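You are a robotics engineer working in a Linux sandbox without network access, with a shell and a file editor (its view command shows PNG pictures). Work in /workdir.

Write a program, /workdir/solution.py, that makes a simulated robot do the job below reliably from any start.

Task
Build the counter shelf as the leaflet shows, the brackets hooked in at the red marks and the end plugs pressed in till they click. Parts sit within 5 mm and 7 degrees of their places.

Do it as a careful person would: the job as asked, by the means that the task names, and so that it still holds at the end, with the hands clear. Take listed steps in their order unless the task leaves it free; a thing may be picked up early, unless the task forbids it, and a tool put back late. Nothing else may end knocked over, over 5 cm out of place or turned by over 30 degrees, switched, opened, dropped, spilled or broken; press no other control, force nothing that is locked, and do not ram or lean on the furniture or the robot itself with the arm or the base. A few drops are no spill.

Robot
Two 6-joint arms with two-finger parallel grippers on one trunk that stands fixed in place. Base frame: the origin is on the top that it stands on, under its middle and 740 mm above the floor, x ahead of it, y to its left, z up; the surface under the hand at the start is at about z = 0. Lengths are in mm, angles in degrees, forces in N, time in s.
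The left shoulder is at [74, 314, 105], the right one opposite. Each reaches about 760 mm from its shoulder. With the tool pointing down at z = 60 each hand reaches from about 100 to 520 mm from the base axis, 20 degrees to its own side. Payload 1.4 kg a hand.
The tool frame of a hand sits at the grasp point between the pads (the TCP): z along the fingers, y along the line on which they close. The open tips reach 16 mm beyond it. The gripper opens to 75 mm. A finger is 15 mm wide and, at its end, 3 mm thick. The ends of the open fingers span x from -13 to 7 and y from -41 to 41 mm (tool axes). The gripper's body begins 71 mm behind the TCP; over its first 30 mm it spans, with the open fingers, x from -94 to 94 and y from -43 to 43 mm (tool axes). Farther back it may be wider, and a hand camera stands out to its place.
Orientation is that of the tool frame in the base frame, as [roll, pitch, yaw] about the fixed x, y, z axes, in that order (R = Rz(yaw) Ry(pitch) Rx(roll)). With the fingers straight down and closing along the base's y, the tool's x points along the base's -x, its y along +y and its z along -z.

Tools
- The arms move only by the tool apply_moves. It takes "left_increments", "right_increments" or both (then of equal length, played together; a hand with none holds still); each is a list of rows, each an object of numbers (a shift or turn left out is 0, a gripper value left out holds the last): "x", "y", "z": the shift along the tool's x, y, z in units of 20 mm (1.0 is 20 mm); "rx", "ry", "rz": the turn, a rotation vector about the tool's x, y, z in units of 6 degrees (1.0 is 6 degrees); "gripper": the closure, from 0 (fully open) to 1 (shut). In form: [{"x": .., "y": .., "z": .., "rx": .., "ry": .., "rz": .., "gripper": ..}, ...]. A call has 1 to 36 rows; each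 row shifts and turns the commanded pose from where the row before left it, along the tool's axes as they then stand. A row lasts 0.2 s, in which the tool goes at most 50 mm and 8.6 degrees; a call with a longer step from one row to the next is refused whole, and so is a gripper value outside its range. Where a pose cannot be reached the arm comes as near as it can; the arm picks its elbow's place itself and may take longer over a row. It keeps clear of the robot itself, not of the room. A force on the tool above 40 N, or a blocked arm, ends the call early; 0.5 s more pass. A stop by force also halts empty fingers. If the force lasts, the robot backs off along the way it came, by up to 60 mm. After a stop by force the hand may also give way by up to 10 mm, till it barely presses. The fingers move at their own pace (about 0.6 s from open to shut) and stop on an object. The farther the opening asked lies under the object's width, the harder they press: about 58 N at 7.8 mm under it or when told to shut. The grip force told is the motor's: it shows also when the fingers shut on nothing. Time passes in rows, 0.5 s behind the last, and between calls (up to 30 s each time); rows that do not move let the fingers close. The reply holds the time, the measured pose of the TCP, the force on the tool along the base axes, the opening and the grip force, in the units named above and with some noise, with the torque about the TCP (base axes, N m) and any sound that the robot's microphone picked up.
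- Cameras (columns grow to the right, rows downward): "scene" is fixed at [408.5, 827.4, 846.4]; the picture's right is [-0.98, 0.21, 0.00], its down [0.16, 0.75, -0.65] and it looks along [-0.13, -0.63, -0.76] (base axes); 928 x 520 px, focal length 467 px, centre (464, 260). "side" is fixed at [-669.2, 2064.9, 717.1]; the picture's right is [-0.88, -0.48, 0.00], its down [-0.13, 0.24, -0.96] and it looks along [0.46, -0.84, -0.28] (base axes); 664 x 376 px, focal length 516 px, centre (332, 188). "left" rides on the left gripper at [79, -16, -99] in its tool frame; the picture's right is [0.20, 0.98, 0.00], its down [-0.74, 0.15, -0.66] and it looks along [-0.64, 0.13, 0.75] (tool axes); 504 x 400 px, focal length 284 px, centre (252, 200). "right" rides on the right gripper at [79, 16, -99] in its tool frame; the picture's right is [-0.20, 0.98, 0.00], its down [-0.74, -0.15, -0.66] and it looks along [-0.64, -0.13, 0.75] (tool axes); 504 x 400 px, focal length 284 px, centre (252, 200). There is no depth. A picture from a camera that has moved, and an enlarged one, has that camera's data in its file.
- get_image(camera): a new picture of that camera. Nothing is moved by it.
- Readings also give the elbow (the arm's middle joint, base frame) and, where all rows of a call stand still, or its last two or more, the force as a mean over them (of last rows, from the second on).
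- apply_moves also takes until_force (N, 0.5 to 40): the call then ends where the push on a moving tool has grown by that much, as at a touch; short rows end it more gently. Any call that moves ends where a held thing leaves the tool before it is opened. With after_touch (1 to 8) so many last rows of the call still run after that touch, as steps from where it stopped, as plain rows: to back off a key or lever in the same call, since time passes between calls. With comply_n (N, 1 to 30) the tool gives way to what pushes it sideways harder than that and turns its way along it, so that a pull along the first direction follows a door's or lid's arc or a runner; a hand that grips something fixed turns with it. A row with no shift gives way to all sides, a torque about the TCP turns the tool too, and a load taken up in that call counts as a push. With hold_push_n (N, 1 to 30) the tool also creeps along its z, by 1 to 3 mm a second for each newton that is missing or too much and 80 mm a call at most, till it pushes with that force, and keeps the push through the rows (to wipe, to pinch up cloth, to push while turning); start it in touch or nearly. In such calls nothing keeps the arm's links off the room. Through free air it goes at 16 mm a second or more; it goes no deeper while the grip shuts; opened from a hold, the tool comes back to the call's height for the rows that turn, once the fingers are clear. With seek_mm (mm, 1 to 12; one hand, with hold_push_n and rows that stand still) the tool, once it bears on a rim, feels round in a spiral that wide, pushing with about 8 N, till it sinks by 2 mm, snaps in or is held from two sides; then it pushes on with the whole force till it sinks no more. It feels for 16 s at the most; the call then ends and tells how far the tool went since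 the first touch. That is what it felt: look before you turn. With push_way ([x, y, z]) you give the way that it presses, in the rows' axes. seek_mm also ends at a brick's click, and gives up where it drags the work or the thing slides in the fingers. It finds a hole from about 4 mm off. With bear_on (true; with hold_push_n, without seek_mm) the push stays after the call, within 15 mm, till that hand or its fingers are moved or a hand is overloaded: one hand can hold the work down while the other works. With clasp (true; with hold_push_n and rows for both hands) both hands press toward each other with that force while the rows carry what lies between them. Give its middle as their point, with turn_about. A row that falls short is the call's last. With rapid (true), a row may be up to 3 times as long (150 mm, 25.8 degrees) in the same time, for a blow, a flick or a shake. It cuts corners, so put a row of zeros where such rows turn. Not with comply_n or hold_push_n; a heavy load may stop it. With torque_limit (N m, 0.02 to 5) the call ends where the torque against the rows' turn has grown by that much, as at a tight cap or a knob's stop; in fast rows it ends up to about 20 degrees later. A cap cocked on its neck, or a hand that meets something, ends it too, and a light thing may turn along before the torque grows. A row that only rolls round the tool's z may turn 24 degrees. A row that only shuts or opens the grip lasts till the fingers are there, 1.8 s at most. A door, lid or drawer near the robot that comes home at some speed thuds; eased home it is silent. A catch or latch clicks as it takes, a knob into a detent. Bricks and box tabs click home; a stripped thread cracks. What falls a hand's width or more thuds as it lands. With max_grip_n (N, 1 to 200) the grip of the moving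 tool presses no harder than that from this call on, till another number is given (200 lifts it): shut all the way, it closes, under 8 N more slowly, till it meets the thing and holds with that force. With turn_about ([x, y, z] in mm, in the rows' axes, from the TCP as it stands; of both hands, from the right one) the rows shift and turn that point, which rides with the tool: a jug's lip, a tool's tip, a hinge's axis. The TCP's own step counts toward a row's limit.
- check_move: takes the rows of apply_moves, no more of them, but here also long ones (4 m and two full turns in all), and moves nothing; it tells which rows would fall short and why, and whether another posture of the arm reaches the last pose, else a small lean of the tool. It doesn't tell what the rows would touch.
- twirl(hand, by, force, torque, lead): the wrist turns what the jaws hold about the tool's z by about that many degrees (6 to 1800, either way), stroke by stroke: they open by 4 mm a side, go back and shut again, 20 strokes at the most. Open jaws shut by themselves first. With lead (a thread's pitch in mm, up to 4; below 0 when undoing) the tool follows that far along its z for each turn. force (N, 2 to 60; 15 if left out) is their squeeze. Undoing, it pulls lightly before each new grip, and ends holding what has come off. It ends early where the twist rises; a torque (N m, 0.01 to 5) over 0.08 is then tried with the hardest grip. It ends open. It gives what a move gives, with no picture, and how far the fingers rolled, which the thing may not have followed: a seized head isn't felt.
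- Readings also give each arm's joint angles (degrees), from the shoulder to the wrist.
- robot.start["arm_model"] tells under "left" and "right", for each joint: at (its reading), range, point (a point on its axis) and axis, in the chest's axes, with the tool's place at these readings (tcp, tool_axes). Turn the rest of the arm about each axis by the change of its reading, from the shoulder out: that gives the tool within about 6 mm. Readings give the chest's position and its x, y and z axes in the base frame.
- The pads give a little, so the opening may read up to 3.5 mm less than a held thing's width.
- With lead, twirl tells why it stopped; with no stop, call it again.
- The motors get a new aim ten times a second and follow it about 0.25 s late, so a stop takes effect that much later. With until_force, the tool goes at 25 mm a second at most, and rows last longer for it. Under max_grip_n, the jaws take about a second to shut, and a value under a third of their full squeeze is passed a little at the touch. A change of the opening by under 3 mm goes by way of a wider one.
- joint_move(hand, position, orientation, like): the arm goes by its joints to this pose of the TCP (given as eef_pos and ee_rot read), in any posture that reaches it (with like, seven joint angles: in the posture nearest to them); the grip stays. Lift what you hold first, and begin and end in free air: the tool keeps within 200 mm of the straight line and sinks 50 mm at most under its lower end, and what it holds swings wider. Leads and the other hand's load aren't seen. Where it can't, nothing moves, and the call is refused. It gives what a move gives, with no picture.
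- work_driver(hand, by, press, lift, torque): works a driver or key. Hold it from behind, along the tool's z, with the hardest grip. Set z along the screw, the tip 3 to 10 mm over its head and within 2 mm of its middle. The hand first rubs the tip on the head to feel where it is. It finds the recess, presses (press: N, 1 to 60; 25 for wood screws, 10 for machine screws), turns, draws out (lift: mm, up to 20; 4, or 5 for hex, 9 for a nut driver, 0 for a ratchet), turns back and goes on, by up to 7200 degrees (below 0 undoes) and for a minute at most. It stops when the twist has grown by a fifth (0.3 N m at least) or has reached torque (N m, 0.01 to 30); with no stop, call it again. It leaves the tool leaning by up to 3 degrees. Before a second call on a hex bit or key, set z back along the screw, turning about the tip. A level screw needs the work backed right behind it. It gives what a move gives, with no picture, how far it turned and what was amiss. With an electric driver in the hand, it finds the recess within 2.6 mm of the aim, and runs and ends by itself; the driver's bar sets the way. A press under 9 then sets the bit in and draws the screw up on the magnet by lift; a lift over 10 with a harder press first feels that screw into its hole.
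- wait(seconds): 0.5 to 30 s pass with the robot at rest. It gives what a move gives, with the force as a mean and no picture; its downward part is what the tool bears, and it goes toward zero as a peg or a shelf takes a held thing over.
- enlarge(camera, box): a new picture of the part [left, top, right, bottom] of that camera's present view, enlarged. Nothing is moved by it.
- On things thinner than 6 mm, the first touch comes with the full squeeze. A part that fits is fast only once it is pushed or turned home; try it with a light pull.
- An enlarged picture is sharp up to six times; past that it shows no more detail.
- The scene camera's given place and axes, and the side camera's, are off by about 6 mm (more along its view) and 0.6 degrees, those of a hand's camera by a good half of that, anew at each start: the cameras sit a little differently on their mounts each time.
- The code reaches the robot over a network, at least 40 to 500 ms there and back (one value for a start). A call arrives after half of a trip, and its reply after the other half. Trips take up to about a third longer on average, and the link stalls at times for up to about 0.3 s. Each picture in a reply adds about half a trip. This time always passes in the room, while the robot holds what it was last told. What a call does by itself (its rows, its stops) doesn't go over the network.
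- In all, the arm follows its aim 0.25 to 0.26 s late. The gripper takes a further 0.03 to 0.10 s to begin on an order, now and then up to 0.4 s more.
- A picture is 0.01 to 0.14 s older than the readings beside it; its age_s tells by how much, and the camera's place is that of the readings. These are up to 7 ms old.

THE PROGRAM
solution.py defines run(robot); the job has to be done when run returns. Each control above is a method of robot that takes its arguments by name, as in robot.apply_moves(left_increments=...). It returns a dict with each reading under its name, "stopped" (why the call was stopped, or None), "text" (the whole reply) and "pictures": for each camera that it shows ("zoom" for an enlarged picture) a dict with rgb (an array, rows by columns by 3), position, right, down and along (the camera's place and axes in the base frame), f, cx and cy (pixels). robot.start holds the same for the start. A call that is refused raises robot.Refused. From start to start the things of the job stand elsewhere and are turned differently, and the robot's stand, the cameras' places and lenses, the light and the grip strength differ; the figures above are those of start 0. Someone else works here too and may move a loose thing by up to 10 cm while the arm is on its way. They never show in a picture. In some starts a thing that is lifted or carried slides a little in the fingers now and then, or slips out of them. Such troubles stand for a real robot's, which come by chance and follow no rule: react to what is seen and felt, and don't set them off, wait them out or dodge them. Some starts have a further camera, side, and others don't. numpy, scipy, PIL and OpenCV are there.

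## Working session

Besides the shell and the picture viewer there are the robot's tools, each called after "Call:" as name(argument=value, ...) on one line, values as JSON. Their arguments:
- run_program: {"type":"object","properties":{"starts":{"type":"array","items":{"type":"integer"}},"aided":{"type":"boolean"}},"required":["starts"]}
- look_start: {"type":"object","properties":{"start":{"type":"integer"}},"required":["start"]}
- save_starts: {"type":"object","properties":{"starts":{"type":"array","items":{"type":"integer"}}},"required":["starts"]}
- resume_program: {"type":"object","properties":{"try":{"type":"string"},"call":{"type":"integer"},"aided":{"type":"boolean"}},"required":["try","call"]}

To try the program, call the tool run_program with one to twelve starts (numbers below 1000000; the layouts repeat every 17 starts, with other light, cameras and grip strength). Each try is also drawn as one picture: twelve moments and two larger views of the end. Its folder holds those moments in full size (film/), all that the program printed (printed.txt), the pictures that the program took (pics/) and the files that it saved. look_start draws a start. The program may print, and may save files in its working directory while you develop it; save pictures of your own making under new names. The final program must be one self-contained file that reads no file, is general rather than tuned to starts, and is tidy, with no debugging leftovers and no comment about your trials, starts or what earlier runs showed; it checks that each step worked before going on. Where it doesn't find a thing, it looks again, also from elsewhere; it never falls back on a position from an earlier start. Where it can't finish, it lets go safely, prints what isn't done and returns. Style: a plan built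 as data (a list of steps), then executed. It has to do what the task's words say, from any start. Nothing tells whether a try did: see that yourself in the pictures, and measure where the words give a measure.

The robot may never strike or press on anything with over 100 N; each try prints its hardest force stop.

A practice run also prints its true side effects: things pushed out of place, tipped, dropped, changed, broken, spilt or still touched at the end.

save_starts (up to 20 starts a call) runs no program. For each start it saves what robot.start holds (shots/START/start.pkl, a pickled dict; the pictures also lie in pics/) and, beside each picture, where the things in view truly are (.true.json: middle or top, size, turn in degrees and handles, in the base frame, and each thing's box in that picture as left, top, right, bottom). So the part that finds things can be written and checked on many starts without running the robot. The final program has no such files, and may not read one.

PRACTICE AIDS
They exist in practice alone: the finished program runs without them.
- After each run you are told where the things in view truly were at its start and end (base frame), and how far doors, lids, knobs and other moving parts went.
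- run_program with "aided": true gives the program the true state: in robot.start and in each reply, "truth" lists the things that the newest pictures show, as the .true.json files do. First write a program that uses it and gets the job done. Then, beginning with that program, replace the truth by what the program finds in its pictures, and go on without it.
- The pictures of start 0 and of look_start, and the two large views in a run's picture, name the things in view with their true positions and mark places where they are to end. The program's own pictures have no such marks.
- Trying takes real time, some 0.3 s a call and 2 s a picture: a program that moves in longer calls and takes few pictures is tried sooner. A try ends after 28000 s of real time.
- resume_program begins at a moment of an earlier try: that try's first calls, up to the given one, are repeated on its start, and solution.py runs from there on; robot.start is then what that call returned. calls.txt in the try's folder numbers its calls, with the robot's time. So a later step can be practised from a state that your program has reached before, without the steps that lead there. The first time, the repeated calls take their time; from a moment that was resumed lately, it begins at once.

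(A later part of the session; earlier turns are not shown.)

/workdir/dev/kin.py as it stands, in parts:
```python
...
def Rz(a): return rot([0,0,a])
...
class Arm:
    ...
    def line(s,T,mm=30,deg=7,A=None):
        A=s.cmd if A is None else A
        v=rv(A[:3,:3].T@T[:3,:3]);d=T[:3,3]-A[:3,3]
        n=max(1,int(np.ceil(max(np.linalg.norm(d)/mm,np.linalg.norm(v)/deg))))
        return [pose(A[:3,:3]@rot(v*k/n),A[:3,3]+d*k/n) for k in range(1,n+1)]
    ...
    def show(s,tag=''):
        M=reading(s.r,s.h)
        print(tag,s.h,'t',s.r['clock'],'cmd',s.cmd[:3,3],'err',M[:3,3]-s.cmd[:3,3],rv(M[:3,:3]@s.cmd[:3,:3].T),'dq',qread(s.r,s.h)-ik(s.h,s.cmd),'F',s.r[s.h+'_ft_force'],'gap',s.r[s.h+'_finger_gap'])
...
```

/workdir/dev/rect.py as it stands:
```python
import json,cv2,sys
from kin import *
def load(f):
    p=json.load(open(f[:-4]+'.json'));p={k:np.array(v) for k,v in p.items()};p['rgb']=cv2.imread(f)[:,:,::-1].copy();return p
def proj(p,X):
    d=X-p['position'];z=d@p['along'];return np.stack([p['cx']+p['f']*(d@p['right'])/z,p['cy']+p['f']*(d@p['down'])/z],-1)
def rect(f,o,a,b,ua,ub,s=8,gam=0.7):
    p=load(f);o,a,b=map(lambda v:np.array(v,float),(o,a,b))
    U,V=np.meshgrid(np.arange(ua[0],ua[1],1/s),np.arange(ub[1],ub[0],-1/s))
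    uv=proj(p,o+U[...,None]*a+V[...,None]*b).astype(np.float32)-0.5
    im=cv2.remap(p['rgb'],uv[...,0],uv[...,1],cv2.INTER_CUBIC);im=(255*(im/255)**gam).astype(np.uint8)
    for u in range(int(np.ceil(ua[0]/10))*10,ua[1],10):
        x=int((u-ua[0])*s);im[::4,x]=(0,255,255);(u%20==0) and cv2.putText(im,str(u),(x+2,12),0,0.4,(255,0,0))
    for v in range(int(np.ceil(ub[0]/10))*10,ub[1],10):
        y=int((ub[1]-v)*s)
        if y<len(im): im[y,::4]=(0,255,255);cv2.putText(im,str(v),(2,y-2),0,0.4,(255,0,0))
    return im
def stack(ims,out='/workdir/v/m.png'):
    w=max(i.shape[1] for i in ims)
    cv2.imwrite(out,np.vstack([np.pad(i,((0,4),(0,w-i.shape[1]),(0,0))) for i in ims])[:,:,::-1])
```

View /workdir/v/m.png

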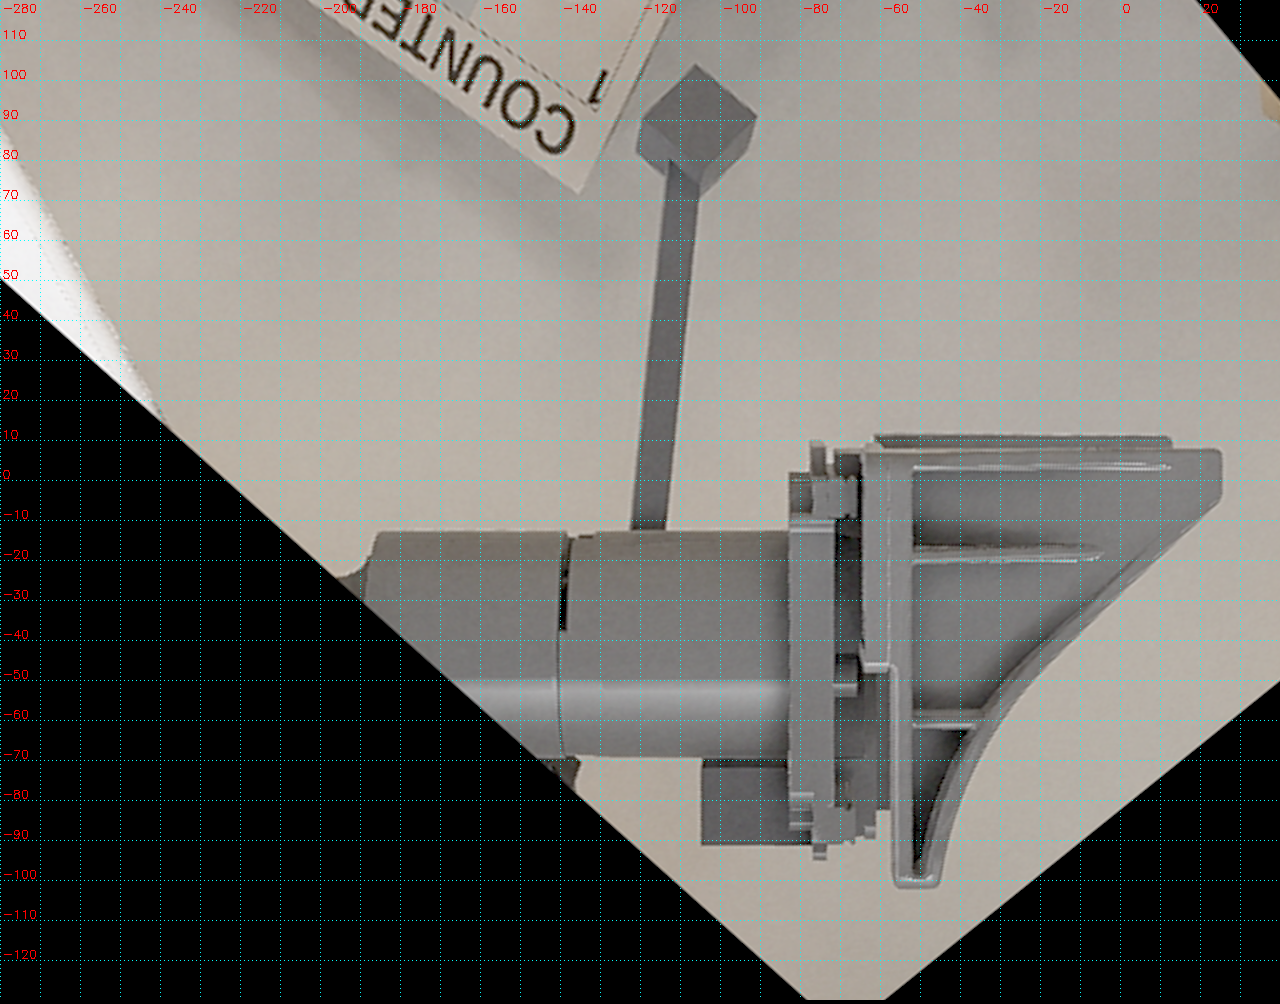

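```bash
cd /workdir
mkdir -p src; cat > src/a_math.py <<'E'
import itertools

import cv2
import numpy as np
from scipy.spatial import ConvexHull
from scipy.spatial.transform import Rotation


# ---------------------------------------------------------------------------
# Poses (4 x 4 matrices; mm and degrees)
# ---------------------------------------------------------------------------

def rot(vector):
    """The rotation matrix of a rotation vector."""
    return cv2.Rodrigues(np.radians(np.asarray(vector, float)))[0]


def rotvec(matrix):
    return np.degrees(Rotation.from_matrix(matrix[..., :3, :3]).as_rotvec())


def pose(position=(0, 0, 0), rotation=None):
    T = np.eye(4)
    T[:3, 3] = position
    if rotation is not None:
        T[:3, :3] = rotation
    return T


def shift(x=0.0, y=0.0, z=0.0):
    return pose((x, y, z))


def turn(x=0.0, y=0.0, z=0.0):
    """Turns about the fixed x, y and z axes, in that order."""
    return pose(rotation=rot((0, 0, z)) @ rot((0, y, 0)) @ rot((x, 0, 0)))


def inv(T):
    return pose(-T[:3, :3].T @ T[:3, 3], T[:3, :3].T)


def apply(T, points):
    return np.asarray(points, float) @ T[:3, :3].T + T[:3, 3]


def norm(v):
    return np.linalg.norm(v, axis=-1)


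def unit(v):
    v = np.asarray(v, float)
    return v / (norm(v)[..., None] + 1e-12)


def frame(position, z, y):
    """The pose with this z axis, and its y axis as near to y as can be."""
    z = unit(z)
    x = unit(np.cross(y, z))
    return pose(position, np.column_stack([x, np.cross(z, x), z]))


def nudged(T, twist, pivot):
    """T turned by twist[3:] about the pivot and shifted by twist[:3]."""
    R = rot(twist[3:])
    return pose(pivot + twist[:3] - R @ pivot, R) @ T


def difference(A, B, point=(0, 0, 0)):
    """The shift of a point of A, and the turn, that bring A to B."""
    return np.r_[apply(B, point) - apply(A, point), rotvec(B[:3, :3] @ A[:3, :3].T)]


def blend(A, B, share):
    return nudged(A, share * difference(A, B), A[:3, 3])


def heading(T, axis=0):
    return np.degrees(np.arctan2(T[1, axis], T[0, axis]))


def wrap(angle):
    return (angle + 180) % 360 - 180


E
cat > src/b_shapes.py <<'E'
# ---------------------------------------------------------------------------
# Shapes: unions of convex pieces, with their edges and colours
# ---------------------------------------------------------------------------

GREY, WOOD, RED, GREEN = range(4)
PLANES = 10
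SPACING = 1.5


def box(x, y, z):
    """A box from its three ranges; a single number is a half width."""
    return np.array(list(itertools.product(*[(-r, r) if np.isscalar(r) else r for r in (x, y, z)])), float)


def layers(*levels):
    """The convex piece through rectangles (x, y, height)."""
    return np.vstack([box(x, y, (z, z))[::2] for x, y, z in levels])


def prism(x, outline):
    """The convex piece with this outline in y and z, over a range of x."""
    return np.array([(a, y, z) for a in x for y, z in outline], float)


def ring(x, y, z, radius, corners=8):
    a = (np.arange(corners) + 0.5) * 2 * np.pi / corners
    return np.column_stack([x + radius * np.cos(a), y + radius * np.sin(a), np.full(corners, z)])


def patch(x, y, z):
    """The outline of a rectangle; one of its three ranges is (v, v)."""
    corners = np.unique(box(x, y, z), axis=0)
    return corners[[0, 1, 3, 2]]


class Shape:
    """pieces: (corners, colour, bevel); marks: (outline, normal, colour inside or None)."""

    def __init__(self, pieces, marks=()):
        self.corners = np.vstack([p[0] for p in pieces])
        self.centre = (self.corners.min(0) + self.corners.max(0)) / 2
        self.radius = norm(self.corners - self.centre).max()
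        hulls = [ConvexHull(p[0]) for p in pieces]
        planes = [h.equations[np.unique(h.equations.round(4), axis=0, return_index=True)[1]] for h in hulls]
        most = max(PLANES, *map(len, planes))
        self.planes = np.array([p[np.arange(most) % len(p)] for p in planes])
        self.balls = np.array([[*p[0].mean(0), norm(p[0] - p[0].mean(0)).max()] for p in pieces])
        self._sample_edges(pieces, hulls, marks)
        self._sample_faces(pieces, hulls, marks)

    def depth(self, points):
        """How far the points lie outside; never more than the true distance."""
        return (points @ self.planes[:, :, :3].transpose(0, 2, 1) + self.planes[:, None, :, 3]).max(2).min(0)

    def _sample_edges(self, pieces, hulls, marks):
        edges = []
        for (corners, _, bevel), hull in zip(pieces, hulls):
            for face, others in enumerate(hull.neighbors):
                for corner, other in enumerate(others):
                    n1, n2 = hull.equations[[face, other], :3]
                    if face < other and n1 @ n2 < 0.999:
                        a, b = corners[np.delete(hull.simplices[face], corner)]
                        edges.append((a, b, n1, n2, bevel, False))
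        for outline, normal, _ in marks:
            edges += [(a, b, normal, normal, 0, True) for a, b in zip(outline, np.roll(outline, 1, 0))]
        rows = []
        for number, (a, b, n1, n2, bevel, marked) in enumerate(edges):
            length = norm(b - a)
            count = max(1, int((length - 2 * bevel) / SPACING))
            at = (bevel + (np.arange(count) + 0.5) / count * (length - 2 * bevel)) / length
            same = [*unit(b - a), *n1, *n2, bevel, marked, number, length]
            rows.append(np.column_stack([a + at[:, None] * (b - a), np.tile(same, (count, 1))]))
        rows = np.vstack(rows)
        point, way, n1 = rows[:, :3], rows[:, 3:6], rows[:, 6:9]
        inside = sum(self.depth(point + 0.12 * (np.cos(a) * n1 + np.sin(a) * np.cross(way, n1))) < 0
                     for a in (np.arange(24) + 0.5) * np.pi / 12)
        rows = rows[(rows[:, 13] > 0) | ((inside != 12) & (inside < 23))]
        self.point, self.way, self.n1, self.n2 = (rows[:, k:k + 3] for k in (0, 3, 6, 9))
        self.bevel, self.edge, self.length = rows[:, 12], rows[:, 14].astype(int), rows[:, 15]

    def _sample_faces(self, pieces, hulls, marks):
        random = np.random.default_rng(0)
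        rows = []
        for (corners, colour, _), hull in zip(pieces, hulls):
            a, b, c = corners[hull.simplices].transpose(1, 0, 2)
            area = norm(np.cross(b - a, c - a))
            count = int(np.clip(hull.area / 12, 20, 500))
            face = random.choice(len(area), count, p=area / area.sum())
            mix = random.dirichlet((1.5, 1.5, 1.5), count)
            point = np.einsum("ij,ijk->ik", mix, corners[hull.simplices[face]])
            rows.append(np.column_stack([point, hull.equations[face, :3], np.full(count, colour)]))
        rows = np.vstack(rows)
        rows = rows[self.depth(rows[:, :3] + 0.3 * rows[:, 3:6]) > 0]
        for outline, _, colour in marks:
            if colour is not None:
                rows[((rows[:, :3] > outline.min(0) - 0.3) & (rows[:, :3] < outline.max(0) + 0.3)).all(1), 6] = colour
        rows = rows[random.permutation(len(rows))]
        self.skin, self.skin_normal, self.skin_colour = rows[:, :3], rows[:, 3:6], rows[:, 6].astype(int)


E
cat > dev/parts0.py <<'E'
# parametric versions of the parts, for measuring
def upright(w=13,d=10,ch=4,cw=11.3,cd=8.3,s0=62,sl=18,pitch=32,si=3.3,so=7.7,ri=8.4,rb=10,wall=2.4,L=280):
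    marks=[]
    for k in range(6):
        for s in (-1,1): marks.append((patch((s*si,s*so),(-d,-d),(s0+pitch*k,s0+pitch*k+sl)),(0,-1,0),None))
    for z in (s0,s0+4*pitch):
        for s in (-1,1):
            marks.append((patch((s*ri,s*w),(-d,-d),(z,z+pitch+sl)),(0,-1,0),RED))
            marks.append((patch((s*w,s*w),(-d,rb),(z,z+pitch+sl)),(s,0,0),RED))
    marks.append((patch(w-wall,d-wall,(L,L)),(0,0,1),None))
    return [(layers((cw,cd,0),(w,d,ch),(w,d,L)),GREY,0)],marks
def bracket(w=7,L=106.8,H=48,tip=14,flat=12,lip=6,lh=6,ht=2,hn=8,hg=3.4,hd=8.5,hb=14,hi=4,pitch=32):
    P=[(prism((-w,w),[(0,0),(0,-H),(-flat,-H),(-L,-tip),(-L,0)]),GREY,0),(box(w,(-L,lip-L),(0,lh)),GREY,0)]
    for z in (0,-pitch):
        for x in ((hi,w),(-w,-hi)):
            P.append((box(x,(0,hg),(z-hn,z-ht)),GREY,0))
            P.append((prism(x,[(hg,z-ht),(hd-1.5,z-ht),(hd,z-ht-1.5),(hd,z-hb+1.5),(hd-1.5,z-hb),(hg+1.5,z-hb),(hg,z-hb+1.5)]),GREY,0))
    return P,[]
def plinth(X=170,Y=85,t=14,sx=120,sy=55,ow=17.5,od=14.5,iw=13.5,id=10.5,H=69,c=2,cz=2,bev=1):
    P=[(box(X,Y,(0,t)),WOOD,bev)];M=[]
    for s in (-1,1):
        o=np.array([s*sx,sy,0])
        P.append((layers((ow,od,t),(ow,od,H-cz),(ow-c,od-c,H))+o,GREY,0));M.append((patch(iw,id,(H,H))+o,(0,0,1),None))
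    return P,M
def board(X=160,Y=48,t=10,cx=105,cw=4,y0=-28,y1=30,ch=6,cc=2,hx=90,hy=-38,hr=3.6,bev=0.5):
    P=[(box(X,Y,(0,t)),WOOD,bev)];M=[]
    for s in (-1,1):
        P.append((layers((cw,(y0,y1),0),(cw-cc,(y0+cc,y1-cc),-ch))+[s*cx,0,0],WOOD,0))
        M+=[(ring(s*hx,hy,t,hr),(0,0,1),None),(ring(s*hx,hy,0,hr),(0,0,-1),None)]
    return P,M
def rail(X=120,Y=6,H=19,px=90,pr=3.2,pl=9,pc=4.5,pt=1,bev=1):
    P=[(box(X,Y,(0,H)),GREEN,bev)]
    for s in (-1,1): P.append((np.vstack([ring(s*px,0,0,pr,6),ring(s*px,0,-pc,pr,6),ring(s*px,0,-pl,pt,6)]),GREEN,0))
    return P,[]
def plug(X=13,Y=10,H=13,sw=10,sd=7,L=11,c=1.5,cz=3,bev=1.5):
    return [(box(X,Y,(0,H)),GREY,bev),(layers((sw,sd,0),(sw,sd,cz-L),(sw-c,sd-c,-L)),GREY,0)],[]
E
cd dev; python3 -c "
from rect import *
d='/workdir/runs/005_start3/pics/'
R=Rz(-2);o=[383,-323,8]
a=rect(d+'024_zoom.png',o,R@[1,0,0],R@[0,1,0],(-20,190),(-70,120),s=4,gam=0.45)
d='/workdir/runs/005_start7/pics/';o=[381,408,8]
b=rect(d+'015_zoom.png',o,[1,0,0],[0,1,0],(-180,30),(-120,70),s=4,gam=0.6)
stack([np.hstack([a,b])])
"
```

```text
(no output)
```

View /workdir/v/m.png

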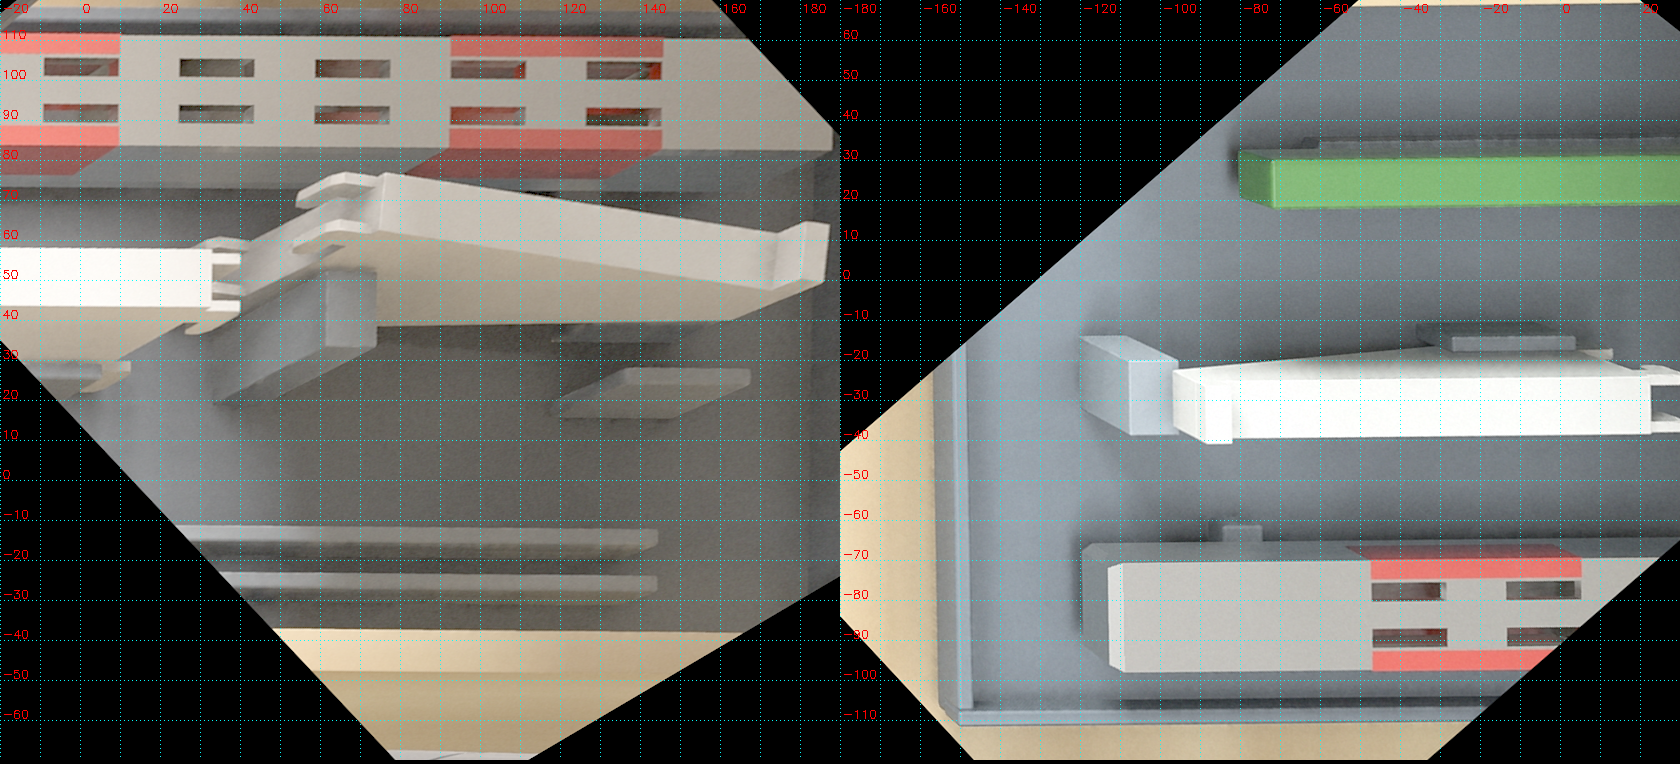

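```bash
cd /workdir; cat > src/d_vision.py <<'E'
# ---------------------------------------------------------------------------
# Seeing: the edges of the shapes are fitted to the edges in the pictures
# ---------------------------------------------------------------------------

BINS = 12
RANDOM = np.random.default_rng(1)


class Body:
    """A frame, with or without a shape, placed in its parent's frame."""

    def __init__(self, name, shape=None, local=None, parent=None):
        self.name, self.shape, self.parent = name, shape, parent
        self.local = np.eye(4) if local is None else local.copy()

    @property
    def pose(self):
        return self.local if self.parent is None else self.parent.pose @ self.local

    @pose.setter
    def pose(self, T):
        self.local = T.copy() if self.parent is None else inv(self.parent.pose) @ T

    @property
    def middle(self):
        return apply(self.pose, self.shape.centre)

    def attach(self, parent):
        T = self.pose
        self.parent = parent
        self.pose = T

    def chain(self):
        return [self] + (self.parent.chain() if self.parent else [])


def camera_pose(picture):
    return frame(picture["position"], picture["along"], picture["down"])


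def solids(bodies):
    """The planes and bounding balls of all pieces of these bodies, in the base frame."""
    planes, balls = [np.zeros((0, PLANES, 4))], [np.zeros((0, 4))]
    for body in bodies:
        T = body.pose
        planes.append(body.shape.planes[:, :PLANES] @ inv(T))
        balls.append(np.column_stack([apply(T, body.shape.balls[:, :3]), body.shape.balls[:, 3]]))
    return np.vstack(planes), np.vstack(balls)


def hidden(eye, points, blockers, slack=0.6):
    """Which of the points some solid hides from the eye."""
    planes, balls = blockers
    rays = points - eye
    length = norm(rays)
    along = (balls[:, :3] - eye) @ unit(rays).T
    near = (norm(balls[:, :3] - eye)[:, None] ** 2 - along ** 2 < balls[:, 3:] ** 2) & (along - balls[:, 3:] < length)
    piece, ray = np.nonzero(near)
    start = (planes[:, :, :3] @ eye + planes[:, :, 3] + 0.05)[piece]
    slope = np.einsum("ijk,ik->ij", planes[piece, :, :3], rays[ray]) + 1e-9
    enters = np.where(slope < 0, -start / slope, -np.inf).max(1, initial=-np.inf)
    leaves = np.where(slope > 0, -start / slope, np.inf).min(1, initial=np.inf)
    result = np.zeros(len(points), bool)
    result[ray[(enters < leaves) & (enters > 0) & (enters < 1 - slack / length[ray])]] = True
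    return result


class View:
    """One picture, taken by the camera that rides on a body."""

    def __init__(self, picture, camera, white=(1, 1, 1)):
        self.camera, self.f = camera, float(picture["f"])
        self.centre = np.array([picture["cx"], picture["cy"]], float) - 0.5
        self.rgb = np.asarray(picture["rgb"], np.float32)
        self.size = np.array(self.rgb.shape[1::-1])
        mix = np.array([[0.33, 0.34, 0.33], [0.5, -0.5, 0], [0.25, 0.25, -0.5]], np.float32)
        smooth = cv2.GaussianBlur(self.rgb @ mix.T, (0, 0), 0.9)
        self.gx = cv2.Sobel(smooth, cv2.CV_32F, 1, 0, scale=0.125)
        self.gy = cv2.Sobel(smooth, cv2.CV_32F, 0, 1, scale=0.125)
        self.noise = max(0.25, float(np.percentile(np.sqrt((self.gx ** 2 + self.gy ** 2).sum(2))[::3, ::3], 40)))
        self.colour = self._colours(cv2.GaussianBlur(self.rgb, (0, 0), 1.2) / np.float32(white))
        self.distance = self._edge_distances()

    @staticmethod
    def _colours(rgb):
        """For each of the four colours, how well each pixel agrees with it (0 to 1)."""
        r, g, b = np.log(rgb + 8).transpose(2, 0, 1)
        red = np.clip((r - g - 0.4) / 0.2, 0, 1) * np.clip((0.45 - (g - b)) / 0.2, 0, 1)
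        green = np.clip((g - r - 0.06) / 0.15, 0, 1) * np.clip((g - b - 0.15) / 0.2, 0, 1)
        rest = (1 - red) * (1 - green)
        wood = rest * np.clip((r - b - 0.15) / 0.2, 0, 1)
        grey = rest * np.clip((0.55 - abs(r - b)) / 0.2, 0, 1)
        return np.array([grey, wood, red, green], np.float32)

    def _edge_distances(self):
        """For each edge direction, each pixel's distance from an edge of that direction."""
        gx, gy = (cv2.GaussianBlur(g, (0, 0), 0.8) for g in (self.gx, self.gy))
        xx, yy, xy = (gx * gx).sum(2), (gy * gy).sum(2), (gx * gy).sum(2)
        angle = 0.5 * np.arctan2(2 * xy, xx - yy)
        size = np.minimum(np.sqrt(xx + yy) * (100 / self.noise), 30000)
        edges = cv2.Canny((size * np.cos(angle)).astype(np.int16), (size * np.sin(angle)).astype(np.int16),
                          220, 400, L2gradient=True) > 0
        _, labels, stats, _ = cv2.connectedComponentsWithStats(edges.astype(np.uint8))
        edges &= stats[labels, cv2.CC_STAT_AREA] > 6
        rows, columns = np.nonzero(edges)
        turned = angle[rows, columns] * BINS / np.pi
        maps = np.empty((BINS, *edges.shape), np.float32)
        for k in range(BINS):
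            blank = np.ones(edges.shape, np.uint8)
            own = abs((turned - k + BINS / 2) % BINS - BINS / 2) < 1
            blank[rows[own], columns[own]] = 0
            maps[k] = cv2.distanceTransform(blank, cv2.DIST_L2, 3)
        return np.minimum(maps, 1000)

    def project(self, points):
        """The pixels and depths of points of the base frame."""
        p = apply(inv(self.camera.pose), points)
        depth = np.maximum(p[..., 2], 1.0)
        return self.centre + self.f * p[..., :2] / depth[..., None], depth

    def shows(self, pixels, border=3):
        return ((pixels > border) & (pixels < self.size - 1 - border)).all(-1)

    def lookup(self, maps, layer, pixels):
        """The maps' values at the pixels, and which of these lie in the picture."""
        width, height = self.size
        u, v = (pixels[..., 0] + 0.5).astype(np.int32), (pixels[..., 1] + 0.5).astype(np.int32)
        within = (u >= 0) & (u < width) & (v >= 0) & (v < height)
        return maps.ravel().take((layer * height + v) * width + u, mode="clip"), within

    def edges_across(self, pixels, normals, reach):
        """The offsets and strengths of the edges that cross short lines along the normals."""
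        steps = np.arange(-reach, reach + 1, dtype=np.float32)
        along = normals[:, ::-1] * (1, -1)
        gx = gy = 0
        for side in (-1.5, 0, 1.5):
            at = ((pixels + side * along)[:, None] + steps[:, None] * normals[:, None]).astype(np.float32)
            gx = gx + cv2.remap(self.gx, at, None, cv2.INTER_LINEAR) / 3
            gy = gy + cv2.remap(self.gy, at, None, cv2.INTER_LINEAR) / 3
        across = norm(gx * normals[:, None, :1] + gy * normals[:, None, 1:]) / self.noise
        askew = norm(gx * along[:, None, :1] + gy * along[:, None, 1:]) / self.noise
        before, at, after = across[:, :-2], across[:, 1:-1], across[:, 2:]
        peak = (at > before) & (at >= after) & (at > 2) & (askew[:, 1:-1] < 0.8 + 0.35 * at)
        halo = cv2.dilate(across.astype(np.float32), np.ones((1, 9), np.uint8))[:, 1:-1]
        strength = np.where(peak, np.clip((at - 1.5) / 4, 0, 1) * (at / (halo + 1e-6)) ** 1.5, 0)
        offset = steps[1:-1] + 0.5 * (before - after) / np.minimum(before - 2 * at + after, -1e-6)
        best = np.argsort(-strength, 1)[:, :4]
        return np.take_along_axis(offset, best, 1).clip(-reach, reach), np.take_along_axis(strength, best, 1)


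class Outline:
    """The edge points and face points of a body that a view should show."""

    def __init__(self, view, body, blockers, most=260, border=3):
        self.view, self.body = view, body
        shape, T, eye = body.shape, body.pose, view.camera.pose[:3, 3]
        own_eye = apply(inv(T), eye)
        sight = unit(own_eye - shape.point)
        front1, front2 = (sight * shape.n1).sum(1), (sight * shape.n2).sum(1)
        middle = unit(shape.n1 + shape.n2)
        rim = unit(np.cross(shape.way, sight))
        rim *= np.sign((rim * middle).sum(1))[:, None]
        crease = (front1 > 0) & (front2 > 0)
        point = shape.point + shape.bevel[:, None] * (np.where(crease[:, None], middle, rim) - shape.n1 - shape.n2)
        pixels, depth = view.project(apply(T, point))
        seen = view.shows(pixels, border) & (depth > 15) & (np.maximum(front1, front2) > 0.05)
        seen &= (abs((sight * shape.way).sum(1)) < 0.97) & (shape.length * view.f / depth > 5)
        seen &= ~crease | (np.minimum(front1, front2) > 0.05)
        index = np.nonzero(seen)[0]
        index = index[~hidden(eye, apply(T, shape.point[index]), blockers)]
        stride = max(1.0, len(index) / most)
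        index = index[np.arange(0, len(index), stride).astype(int)]
        self.point, self.way, self.crease = point[index], shape.way[index], crease[index]
        self.blur = np.hypot(0.15, shape.bevel[index] * np.where(self.crease, 0.5, 0.1))
        scale = view.f / depth[index]
        self.weight = np.minimum(1, SPACING * stride / np.maximum(np.clip(shape.length[index], 6, 25), 8 / scale))
        self.weight *= np.where(self.crease & (shape.bevel[index] > 0), 0.5, 1)
        skin = apply(T, shape.skin)
        index = np.nonzero(((unit(own_eye - shape.skin) * shape.skin_normal).sum(1) > 0.25)
                           & view.shows(view.project(skin)[0], border))[0][:400]
        index = index[~hidden(eye, skin[index], blockers)][:most // 3]
        self.skin, self.colour = shape.skin[index], shape.skin_colour[index]
        self.found = self.strength = None

    def lines(self):
        """The edge points in the base frame, their pixels, normals there, and spreads in pixels."""
        T = self.body.pose
        points = apply(T, self.point)
        pixels, depth = self.view.project(points)
        along = unit(self.view.project(apply(T, self.point + 0.1 * self.way))[0] - pixels)
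        return points, pixels, along[:, ::-1] * (1, -1), np.hypot(0.45, self.blur * self.view.f / depth)

    def collect(self, reach):
        _, pixels, normals, _ = self.lines()
        offset, self.strength = self.view.edges_across(pixels, normals, reach)
        self.found = pixels[:, None] + offset[..., None] * normals[:, None]

    def match(self, slack):
        """Each point's offset to its likeliest edges, and how sure that is."""
        points, pixels, normals, spread = self.lines()
        offsets = ((self.found - pixels[:, None]) * normals[:, None]).sum(2)
        spread = np.hypot(spread, slack)
        odds = self.strength * np.exp(-0.5 * (offsets / (1.5 * spread[:, None])) ** 2)
        total = odds.sum(1)
        return points, normals, (odds * offsets).sum(1) / (total + 1e-9), total / (total + 0.12), spread

    def colour_share(self):
        if not len(self.skin):
            return 1.0
        pixels = self.view.project(apply(self.body.pose, self.skin))[0]
        value, within = self.view.lookup(self.view.colour, self.colour, pixels)
        return float(value[within].mean()) if within.any() else 1.0


def support(outlines):
    """The share of the outlines that lies on edges, lessened where the colours are wrong."""
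    outlines = [o for o in outlines if len(o.point)]
    if not outlines:
        return 0.0
    weights = [o.weight * np.where(o.crease, 0.6, 1) for o in outlines]
    return float(sum((w @ o.match(0)[3]) / 0.89 * min(1, 0.3 + o.colour_share()) for w, o in zip(weights, outlines))
                 / sum(w.sum() for w in weights))


class Fit:
    """Moves some bodies, each within its spread (mm and degrees along its parent's axes), to agree with views."""

    def __init__(self, spreads, pivots=None):
        self.bodies = list(spreads)
        self.spread = np.maximum(np.concatenate([np.resize(np.repeat(s, 6 // len(s)), 6) for s in spreads.values()]), 1e-3)
        self.start = [b.local.copy() for b in self.bodies]
        self.pivot = [np.asarray((pivots or {}).get(b, apply(b.local, b.shape.centre if b.shape else (0, 0, 0))), float)
                      for b in self.bodies]
        self.state = np.zeros(len(self.spread))
        self.cov = np.diag(self.spread ** 2)
        self.outlines = []

    def set(self, state):
        self.state = state
        for k, body in enumerate(self.bodies):
            body.local = nudged(self.start[k], state[6 * k:6 * k + 6], self.pivot[k])

    def motion(self, points, body, base):
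        """How points of a body move against the base body with the state (points x 3 x state)."""
        J = np.zeros((len(points), 3, len(self.state)))
        own, other = body.chain(), base.chain()
        for k, free in enumerate(self.bodies):
            sign = (free in own) - (free in other)
            if sign:
                T = free.parent.pose if free.parent else np.eye(4)
                arm = points - apply(T, self.pivot[k] + self.state[6 * k:6 * k + 3])
                J[:, :, 6 * k:6 * k + 3] = sign * T[:3, :3]
                J[:, :, 6 * k + 3:6 * k + 6] = sign * np.radians(np.cross(T[:3, :3].T, arm[:, None])).transpose(0, 2, 1)
        return J

    def pixel_motion(self, points, body, view):
        C = view.camera.pose
        p = apply(inv(C), points)
        depth = np.maximum(p[:, 2], 1)[:, None, None]
        J = C[:3, :3].T @ self.motion(points, body, view.camera)
        return view.f / depth * (J[:, :2] - p[:, :2, None] / depth * J[:, 2:])

    def doubt(self, point, body, base):
        """The covariance of a point of a body against the base body, along the base frame's axes."""
        J = self.motion(apply(body.pose, [point]), body, base)[0]
        return J @ self.cov @ J.T

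    def solve(self, outlines, slacks):
        for slack in slacks:
            info = np.diag(self.spread ** -2.0)
            pull = -self.state / self.spread ** 2
            for outline in outlines:
                points, normals, offset, sure, spread = outline.match(0 if outline in self.outlines else slack)
                A = np.einsum("ij,ijk->ik", normals, self.pixel_motion(points, outline.body, outline.view))
                weighted = A.T * (sure * outline.weight / spread ** 2)
                info += weighted @ A
                pull += weighted @ offset
            self.cov = np.linalg.inv(info)
            self.set(self.state + self.cov @ pull)

    def guesses(self, outlines, count, tries):
        """The best few distinct states from a search, coarse to fine, through what is still in doubt."""
        view = outlines[0].view
        root = np.linalg.cholesky(self.cov + 1e-9 * np.eye(len(self.cov)))
        lines = [o.lines() for o in outlines]
        skins = [apply(o.body.pose, o.skin) for o in outlines]
        pixels = np.vstack([line[1] for line in lines] + [view.project(s)[0] for s in skins])
        J = np.vstack([self.pixel_motion(p, o.body, view)
                       for p, o in zip([line[0] for line in lines] + skins, outlines * 2)]) @ root
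        normals = np.vstack([line[2] for line in lines])
        layer = np.round(np.arctan2(normals[:, 1], normals[:, 0]) * BINS / np.pi).astype(int) % BINS
        weight = np.concatenate([o.weight * np.where(o.crease, 0.6, 1) for o in outlines])
        colour = np.concatenate([o.colour for o in outlines])
        n = len(layer)
        _, size, axes = np.linalg.svd(J.reshape(-1, len(root)) / np.sqrt(len(J)), full_matrices=False)
        size, axes = size[:7][size[:7] > 0.7], axes[:7][size[:7] > 0.7]
        if not len(size) or size[0] < 1.5:
            return [self.state]
        moves = (J @ axes.T).reshape(-1, len(size)).T.astype(np.float32)
        weight = (weight / weight.sum()).astype(np.float32)
        tint = np.where(colour >= RED, 3, 1).astype(np.float32)
        reach = 2.0
        while np.prod(np.maximum(1, 3.5 * size / reach)) > tries:
            reach *= 1.15
        trial = np.vstack([np.zeros(len(size)), 1.25 * RANDOM.standard_normal((tries, len(size)))])
        while True:
            at = (trial.astype(np.float32) @ moves).reshape(len(trial), -1, 2) + pixels.astype(np.float32)
            distance, within = view.lookup(view.distance, layer, at[:, :n])
            score = np.where(within, 1 / (1 + (distance / np.float32(0.6 * reach + 1)) ** 2), np.float32(0.4)) @ weight
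            if len(colour):
                value, within = view.lookup(view.colour, colour, at[:, n:])
                score += 0.5 * np.where(within, value, np.float32(0.6)) @ tint / tint.sum()
            score -= 0.004 * (trial ** 2).sum(1)
            order = np.argsort(-score)[:600]
            last = reach <= 2
            kept = trial[order[:1]]
            for candidate in trial[order]:
                if norm((kept - candidate) * size).min() > (6 if last else 0.8 * reach):
                    kept = np.vstack([kept, candidate])
                    if len(kept) >= (count if last else 24):
                        break
            if last:
                return [self.state + root @ axes.T @ k for k in kept]
            noise = RANDOM.standard_normal((len(kept), tries // 64, len(size))) * np.minimum(0.5 * reach / size, 0.6)
            trial = np.vstack([kept, (kept[:, None] + noise).reshape(-1, len(size))])
            reach *= 0.68

    def add(self, view, bodies, scene, least=0.4, tries=4000, count=3):
        """Fits the bodies to one more view. Gives their support, or 0 and changes nothing if it is under least."""
        def outlines(most, border=3):
            blockers = solids(scene)
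            return [o for o in (Outline(view, b, blockers, most, border) for b in bodies) if len(o.point) > 3]

        before, best = (self.state, self.cov), (-1, None)
        rough = outlines(max(60, 180 // len(bodies)), -25)
        for state in self.guesses(rough, count, tries) if rough else []:
            self.set(state)
            for reach, slacks in ((9, (3, 3, 2)), (5, (1.5, 1, 0.5, 0))):
                new = outlines(260)
                for outline in new:
                    outline.collect(reach)
                self.solve(self.outlines + new, slacks)
            value = support(new)
            moved = self.state - before[0]
            rank = value - 0.003 * moved @ np.linalg.solve(before[1], moved)
            if rank > best[0] and sum(o.weight.sum() for o in new) > 1.5:
                best = (rank, (value, new, self.state, self.cov))
        if best[0] < least:
            self.set(before[0])
            self.cov = before[1]
            return 0.0
        value, new, state, self.cov = best[1]
        self.set(state)
        self.outlines += new
        return value


E
cat > dev/lib.py <<'E'
import glob,json,sys,time,pickle,os
for _f in sorted(glob.glob('/workdir/src/[a-y]_*.py')): exec(compile(open(_f).read(),_f,'exec'))
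np.set_printoptions(precision=2,suppress=True,linewidth=170)
def load(f):
    p=json.load(open(f[:-4]+'.json'));p={k:np.array(v) for k,v in p.items()};p['rgb']=cv2.imread(f)[:,:,::-1].copy();return p
def draw(view,outlines,s=1,gam=0.7):
    im=(255*(view.rgb/255)**gam).astype(np.uint8)
    if s!=1: im=cv2.resize(im,None,fx=s,fy=s,interpolation=cv2.INTER_CUBIC)
    for o in outlines:
        if o.view is not view or not len(o.point): continue
        px=o.lines()[1];sure=o.match(0)[3] if o.found is not None else np.zeros(len(px))
        for p,k in zip(px,sure):
            cv2.circle(im,tuple(np.round(((p+.5)*s-.5)*16).astype(int).tolist()),16,(0,255,255) if k>.5 else (255,0,255),-1,cv2.LINE_AA,4)
    return im
def sheet(ims,cols=2,out='/workdir/v/m.png',scale=1):
    w=max(i.shape[1] for i in ims);h=max(i.shape[0] for i in ims)
    ims=[np.pad(i,((0,h-i.shape[0]),(0,w-i.shape[1]),(0,0))) for i in ims]
    while len(ims)%cols: ims.append(ims[0]*0)
    M=np.vstack([np.hstack(ims[i:i+cols]) for i in range(0,len(ims),cols)])
    if scale!=1: M=cv2.resize(M,None,fx=scale,fy=scale,interpolation=cv2.INTER_AREA)
    cv2.imwrite(out,M[:,:,::-1])
E
cat >> dev/parts0.py <<'E'
def tray(s=1,X=110,Y=170,fl=8,rim=18,rt=4,bx=25,p0=-134,pl=12,pw=9,pz=41,f0=-52,flen=32,fi=8,fo=12,fz=30,rx=25,r0=-82,r1=122,ri=4,ro=8,rz=19,ux=78,u0=95,uw=5,ul=20,uz=18,b0=69,b1=73,b2=85,b3=89,bl=55,bz=38):
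    # x: s=+1 when the board is at +x
    P=[box(X,Y,(0,fl))]+[box(sorted((k*X,k*(X-rt))),Y,(fl,rim)) for k in (-1,1)]+[box(X-rt,sorted((k*Y,k*(Y-rt))),(fl,rim)) for k in (-1,1)]
    for d in (0,155):
        P.append(box((-bx-pw,-bx+pw),(p0+d,p0+pl+d),(fl,pz)))
        P+=[box((-bx+k*fi,-bx+k*fo),(f0+d,f0+flen+d),(fl,fz)) for k in (-1,1)]
    P+=[box((rx+k*ri,rx+k*ro),(r0,r1),(fl,rz)) for k in (-1,1)]
    P+=[box((-ux-ul,-ux+ul),(k*u0-uw,k*u0+uw),(fl,uz)) for k in (-1,1)]
    P+=[box((b0,b1),bl,(fl,bz)),box((b2,b3),bl,(fl,bz))]
    return [(p*[s,1,1],GREY,0.7) for p in P],[]
E
cat > dev/t1.py <<'E'
exec(open('/workdir/dev/lib.py').read());exec(open('/workdir/dev/parts0.py').read())
def mk(fn,**k):
    P,M=fn(**k);return Shape(P,[(o,np.array(n,float),c) for o,n,c in M])
t=time.time()
S={f.__name__:mk(f) for f in (upright,bracket,plinth,board,rail,plug)};S['trayR']=mk(tray);S['trayL']=mk(tray,s=-1);print(time.time()-t,{k:(len(s.point),s.planes.shape) for k,s in S.items()})
def bodies(truth,S):
    out=[]
    for t in truth:
        k=t['name'].split()[-1]
        if k=='tray': k='trayL' if t['centre'][1]>0 else 'trayR'
        if k not in S: continue
        R=turn(z=t['yaw']);tilt=t['tilt']
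        if k=='upright': R=R@turn(x=-90)
        elif k=='board': R=R@turn(x=-90)
        elif k=='rail' and tilt>45: R=R@turn(x=90)
        elif k=='bracket' and tilt>45: R=turn(z=t['yaw']-90+27.2)@turn(y=90)
        elif k=='bracket': R=R@turn(x=tilt)
        out.append(Body(k,S[k],shift(*t['centre'])@R@shift(*-S[k].centre)))
    return out
if __name__=='__main__':
    d='/workdir/runs/005_start7/'
    B=bodies(json.load(open(d+'truth.json')),S)
    ims=[]
    fs=[d+'pics/%03d_zoom.png'%k for k in (15,14,23,18)]
    cam=Body('cam',None,camera_pose(load(fs[0])))
    for f in fs:
        t=time.time();v=View(load(f),cam);t1=time.time()
        bl=solids(B);vis=[b for b in B if len(Outline(v,b,bl).point)>20]
        fit=Fit({cam:(6,.6),**{b:(.7,.5) for b in vis}})
        q=fit.add(v,vis,B,least=0.1);print(v.noise,q,fit.state[:6],t1-t,time.time()-t1,[(o.body.name,round(support([o]),2)) for o in fit.outlines])
        ims.append(draw(v,fit.outlines))
    sheet(ims)
E
python3 dev/t1.py
```

```text
0.4745209217071533 {'upright': (1960, (1, 10, 4)), 'bracket': (677, (10, 10, 4)), 'plinth': (2284, (3, 10, 4)), 'board': (1512, (3, 10, 4)), 'rail': (832, (3, 14, 4)), 'plug': (280, (2, 10, 4)), 'trayR': (5982, (17, 10, 4)), 'trayL': (5982, (17, 10, 4))}Traceback (most recent call last):
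  File "/workdir/dev/t1.py", line 30, in <module>
    q=fit.add(v,vis,B,least=0.1);print(v.noise,q,fit.state[:6],t1-t,time.time()-t1,[(o.body.name,round(support([o]),2)) for o in fit.outlines])
  File "/workdir/src/d_vision.py", line 335, in add
    rough = outlines(max(60, 180 // len(bodies)), -25)
  File "/workdir/src/d_vision.py", line 332, in outlines
    return [o for o in (Outline(view, b, blockers, most, border) for b in bodies) if len(o.point) > 3]
                       ^^^^^^^^^^^^^^^^^^^^^^^^^^^^^^^^^^^^^^^^^^^^^^^^^^^^^^^^^^
  File "/workdir/src/d_vision.py", line 332, in <genexpr>
    return [o for o in (Outline(view, b, blockers, most, border) for b in bodies) if len(o.point) > 3]
                        ~~~~~~~^^^^^^^^^^^^^^^^^^^^^^^^^^^^^^^^^
  File "/workdir/src/d_vision.py", line 172, in __init__
    index = index[np.arange(0, len(index), stride).astype(int)]
            ~~~~~^^^^^^^^^^^^^^^^^^^^^^^^^^^^^^^^^^^^^^^^^^^^^^
IndexError: index 779 is out of bounds for axis 0 with size 779
```

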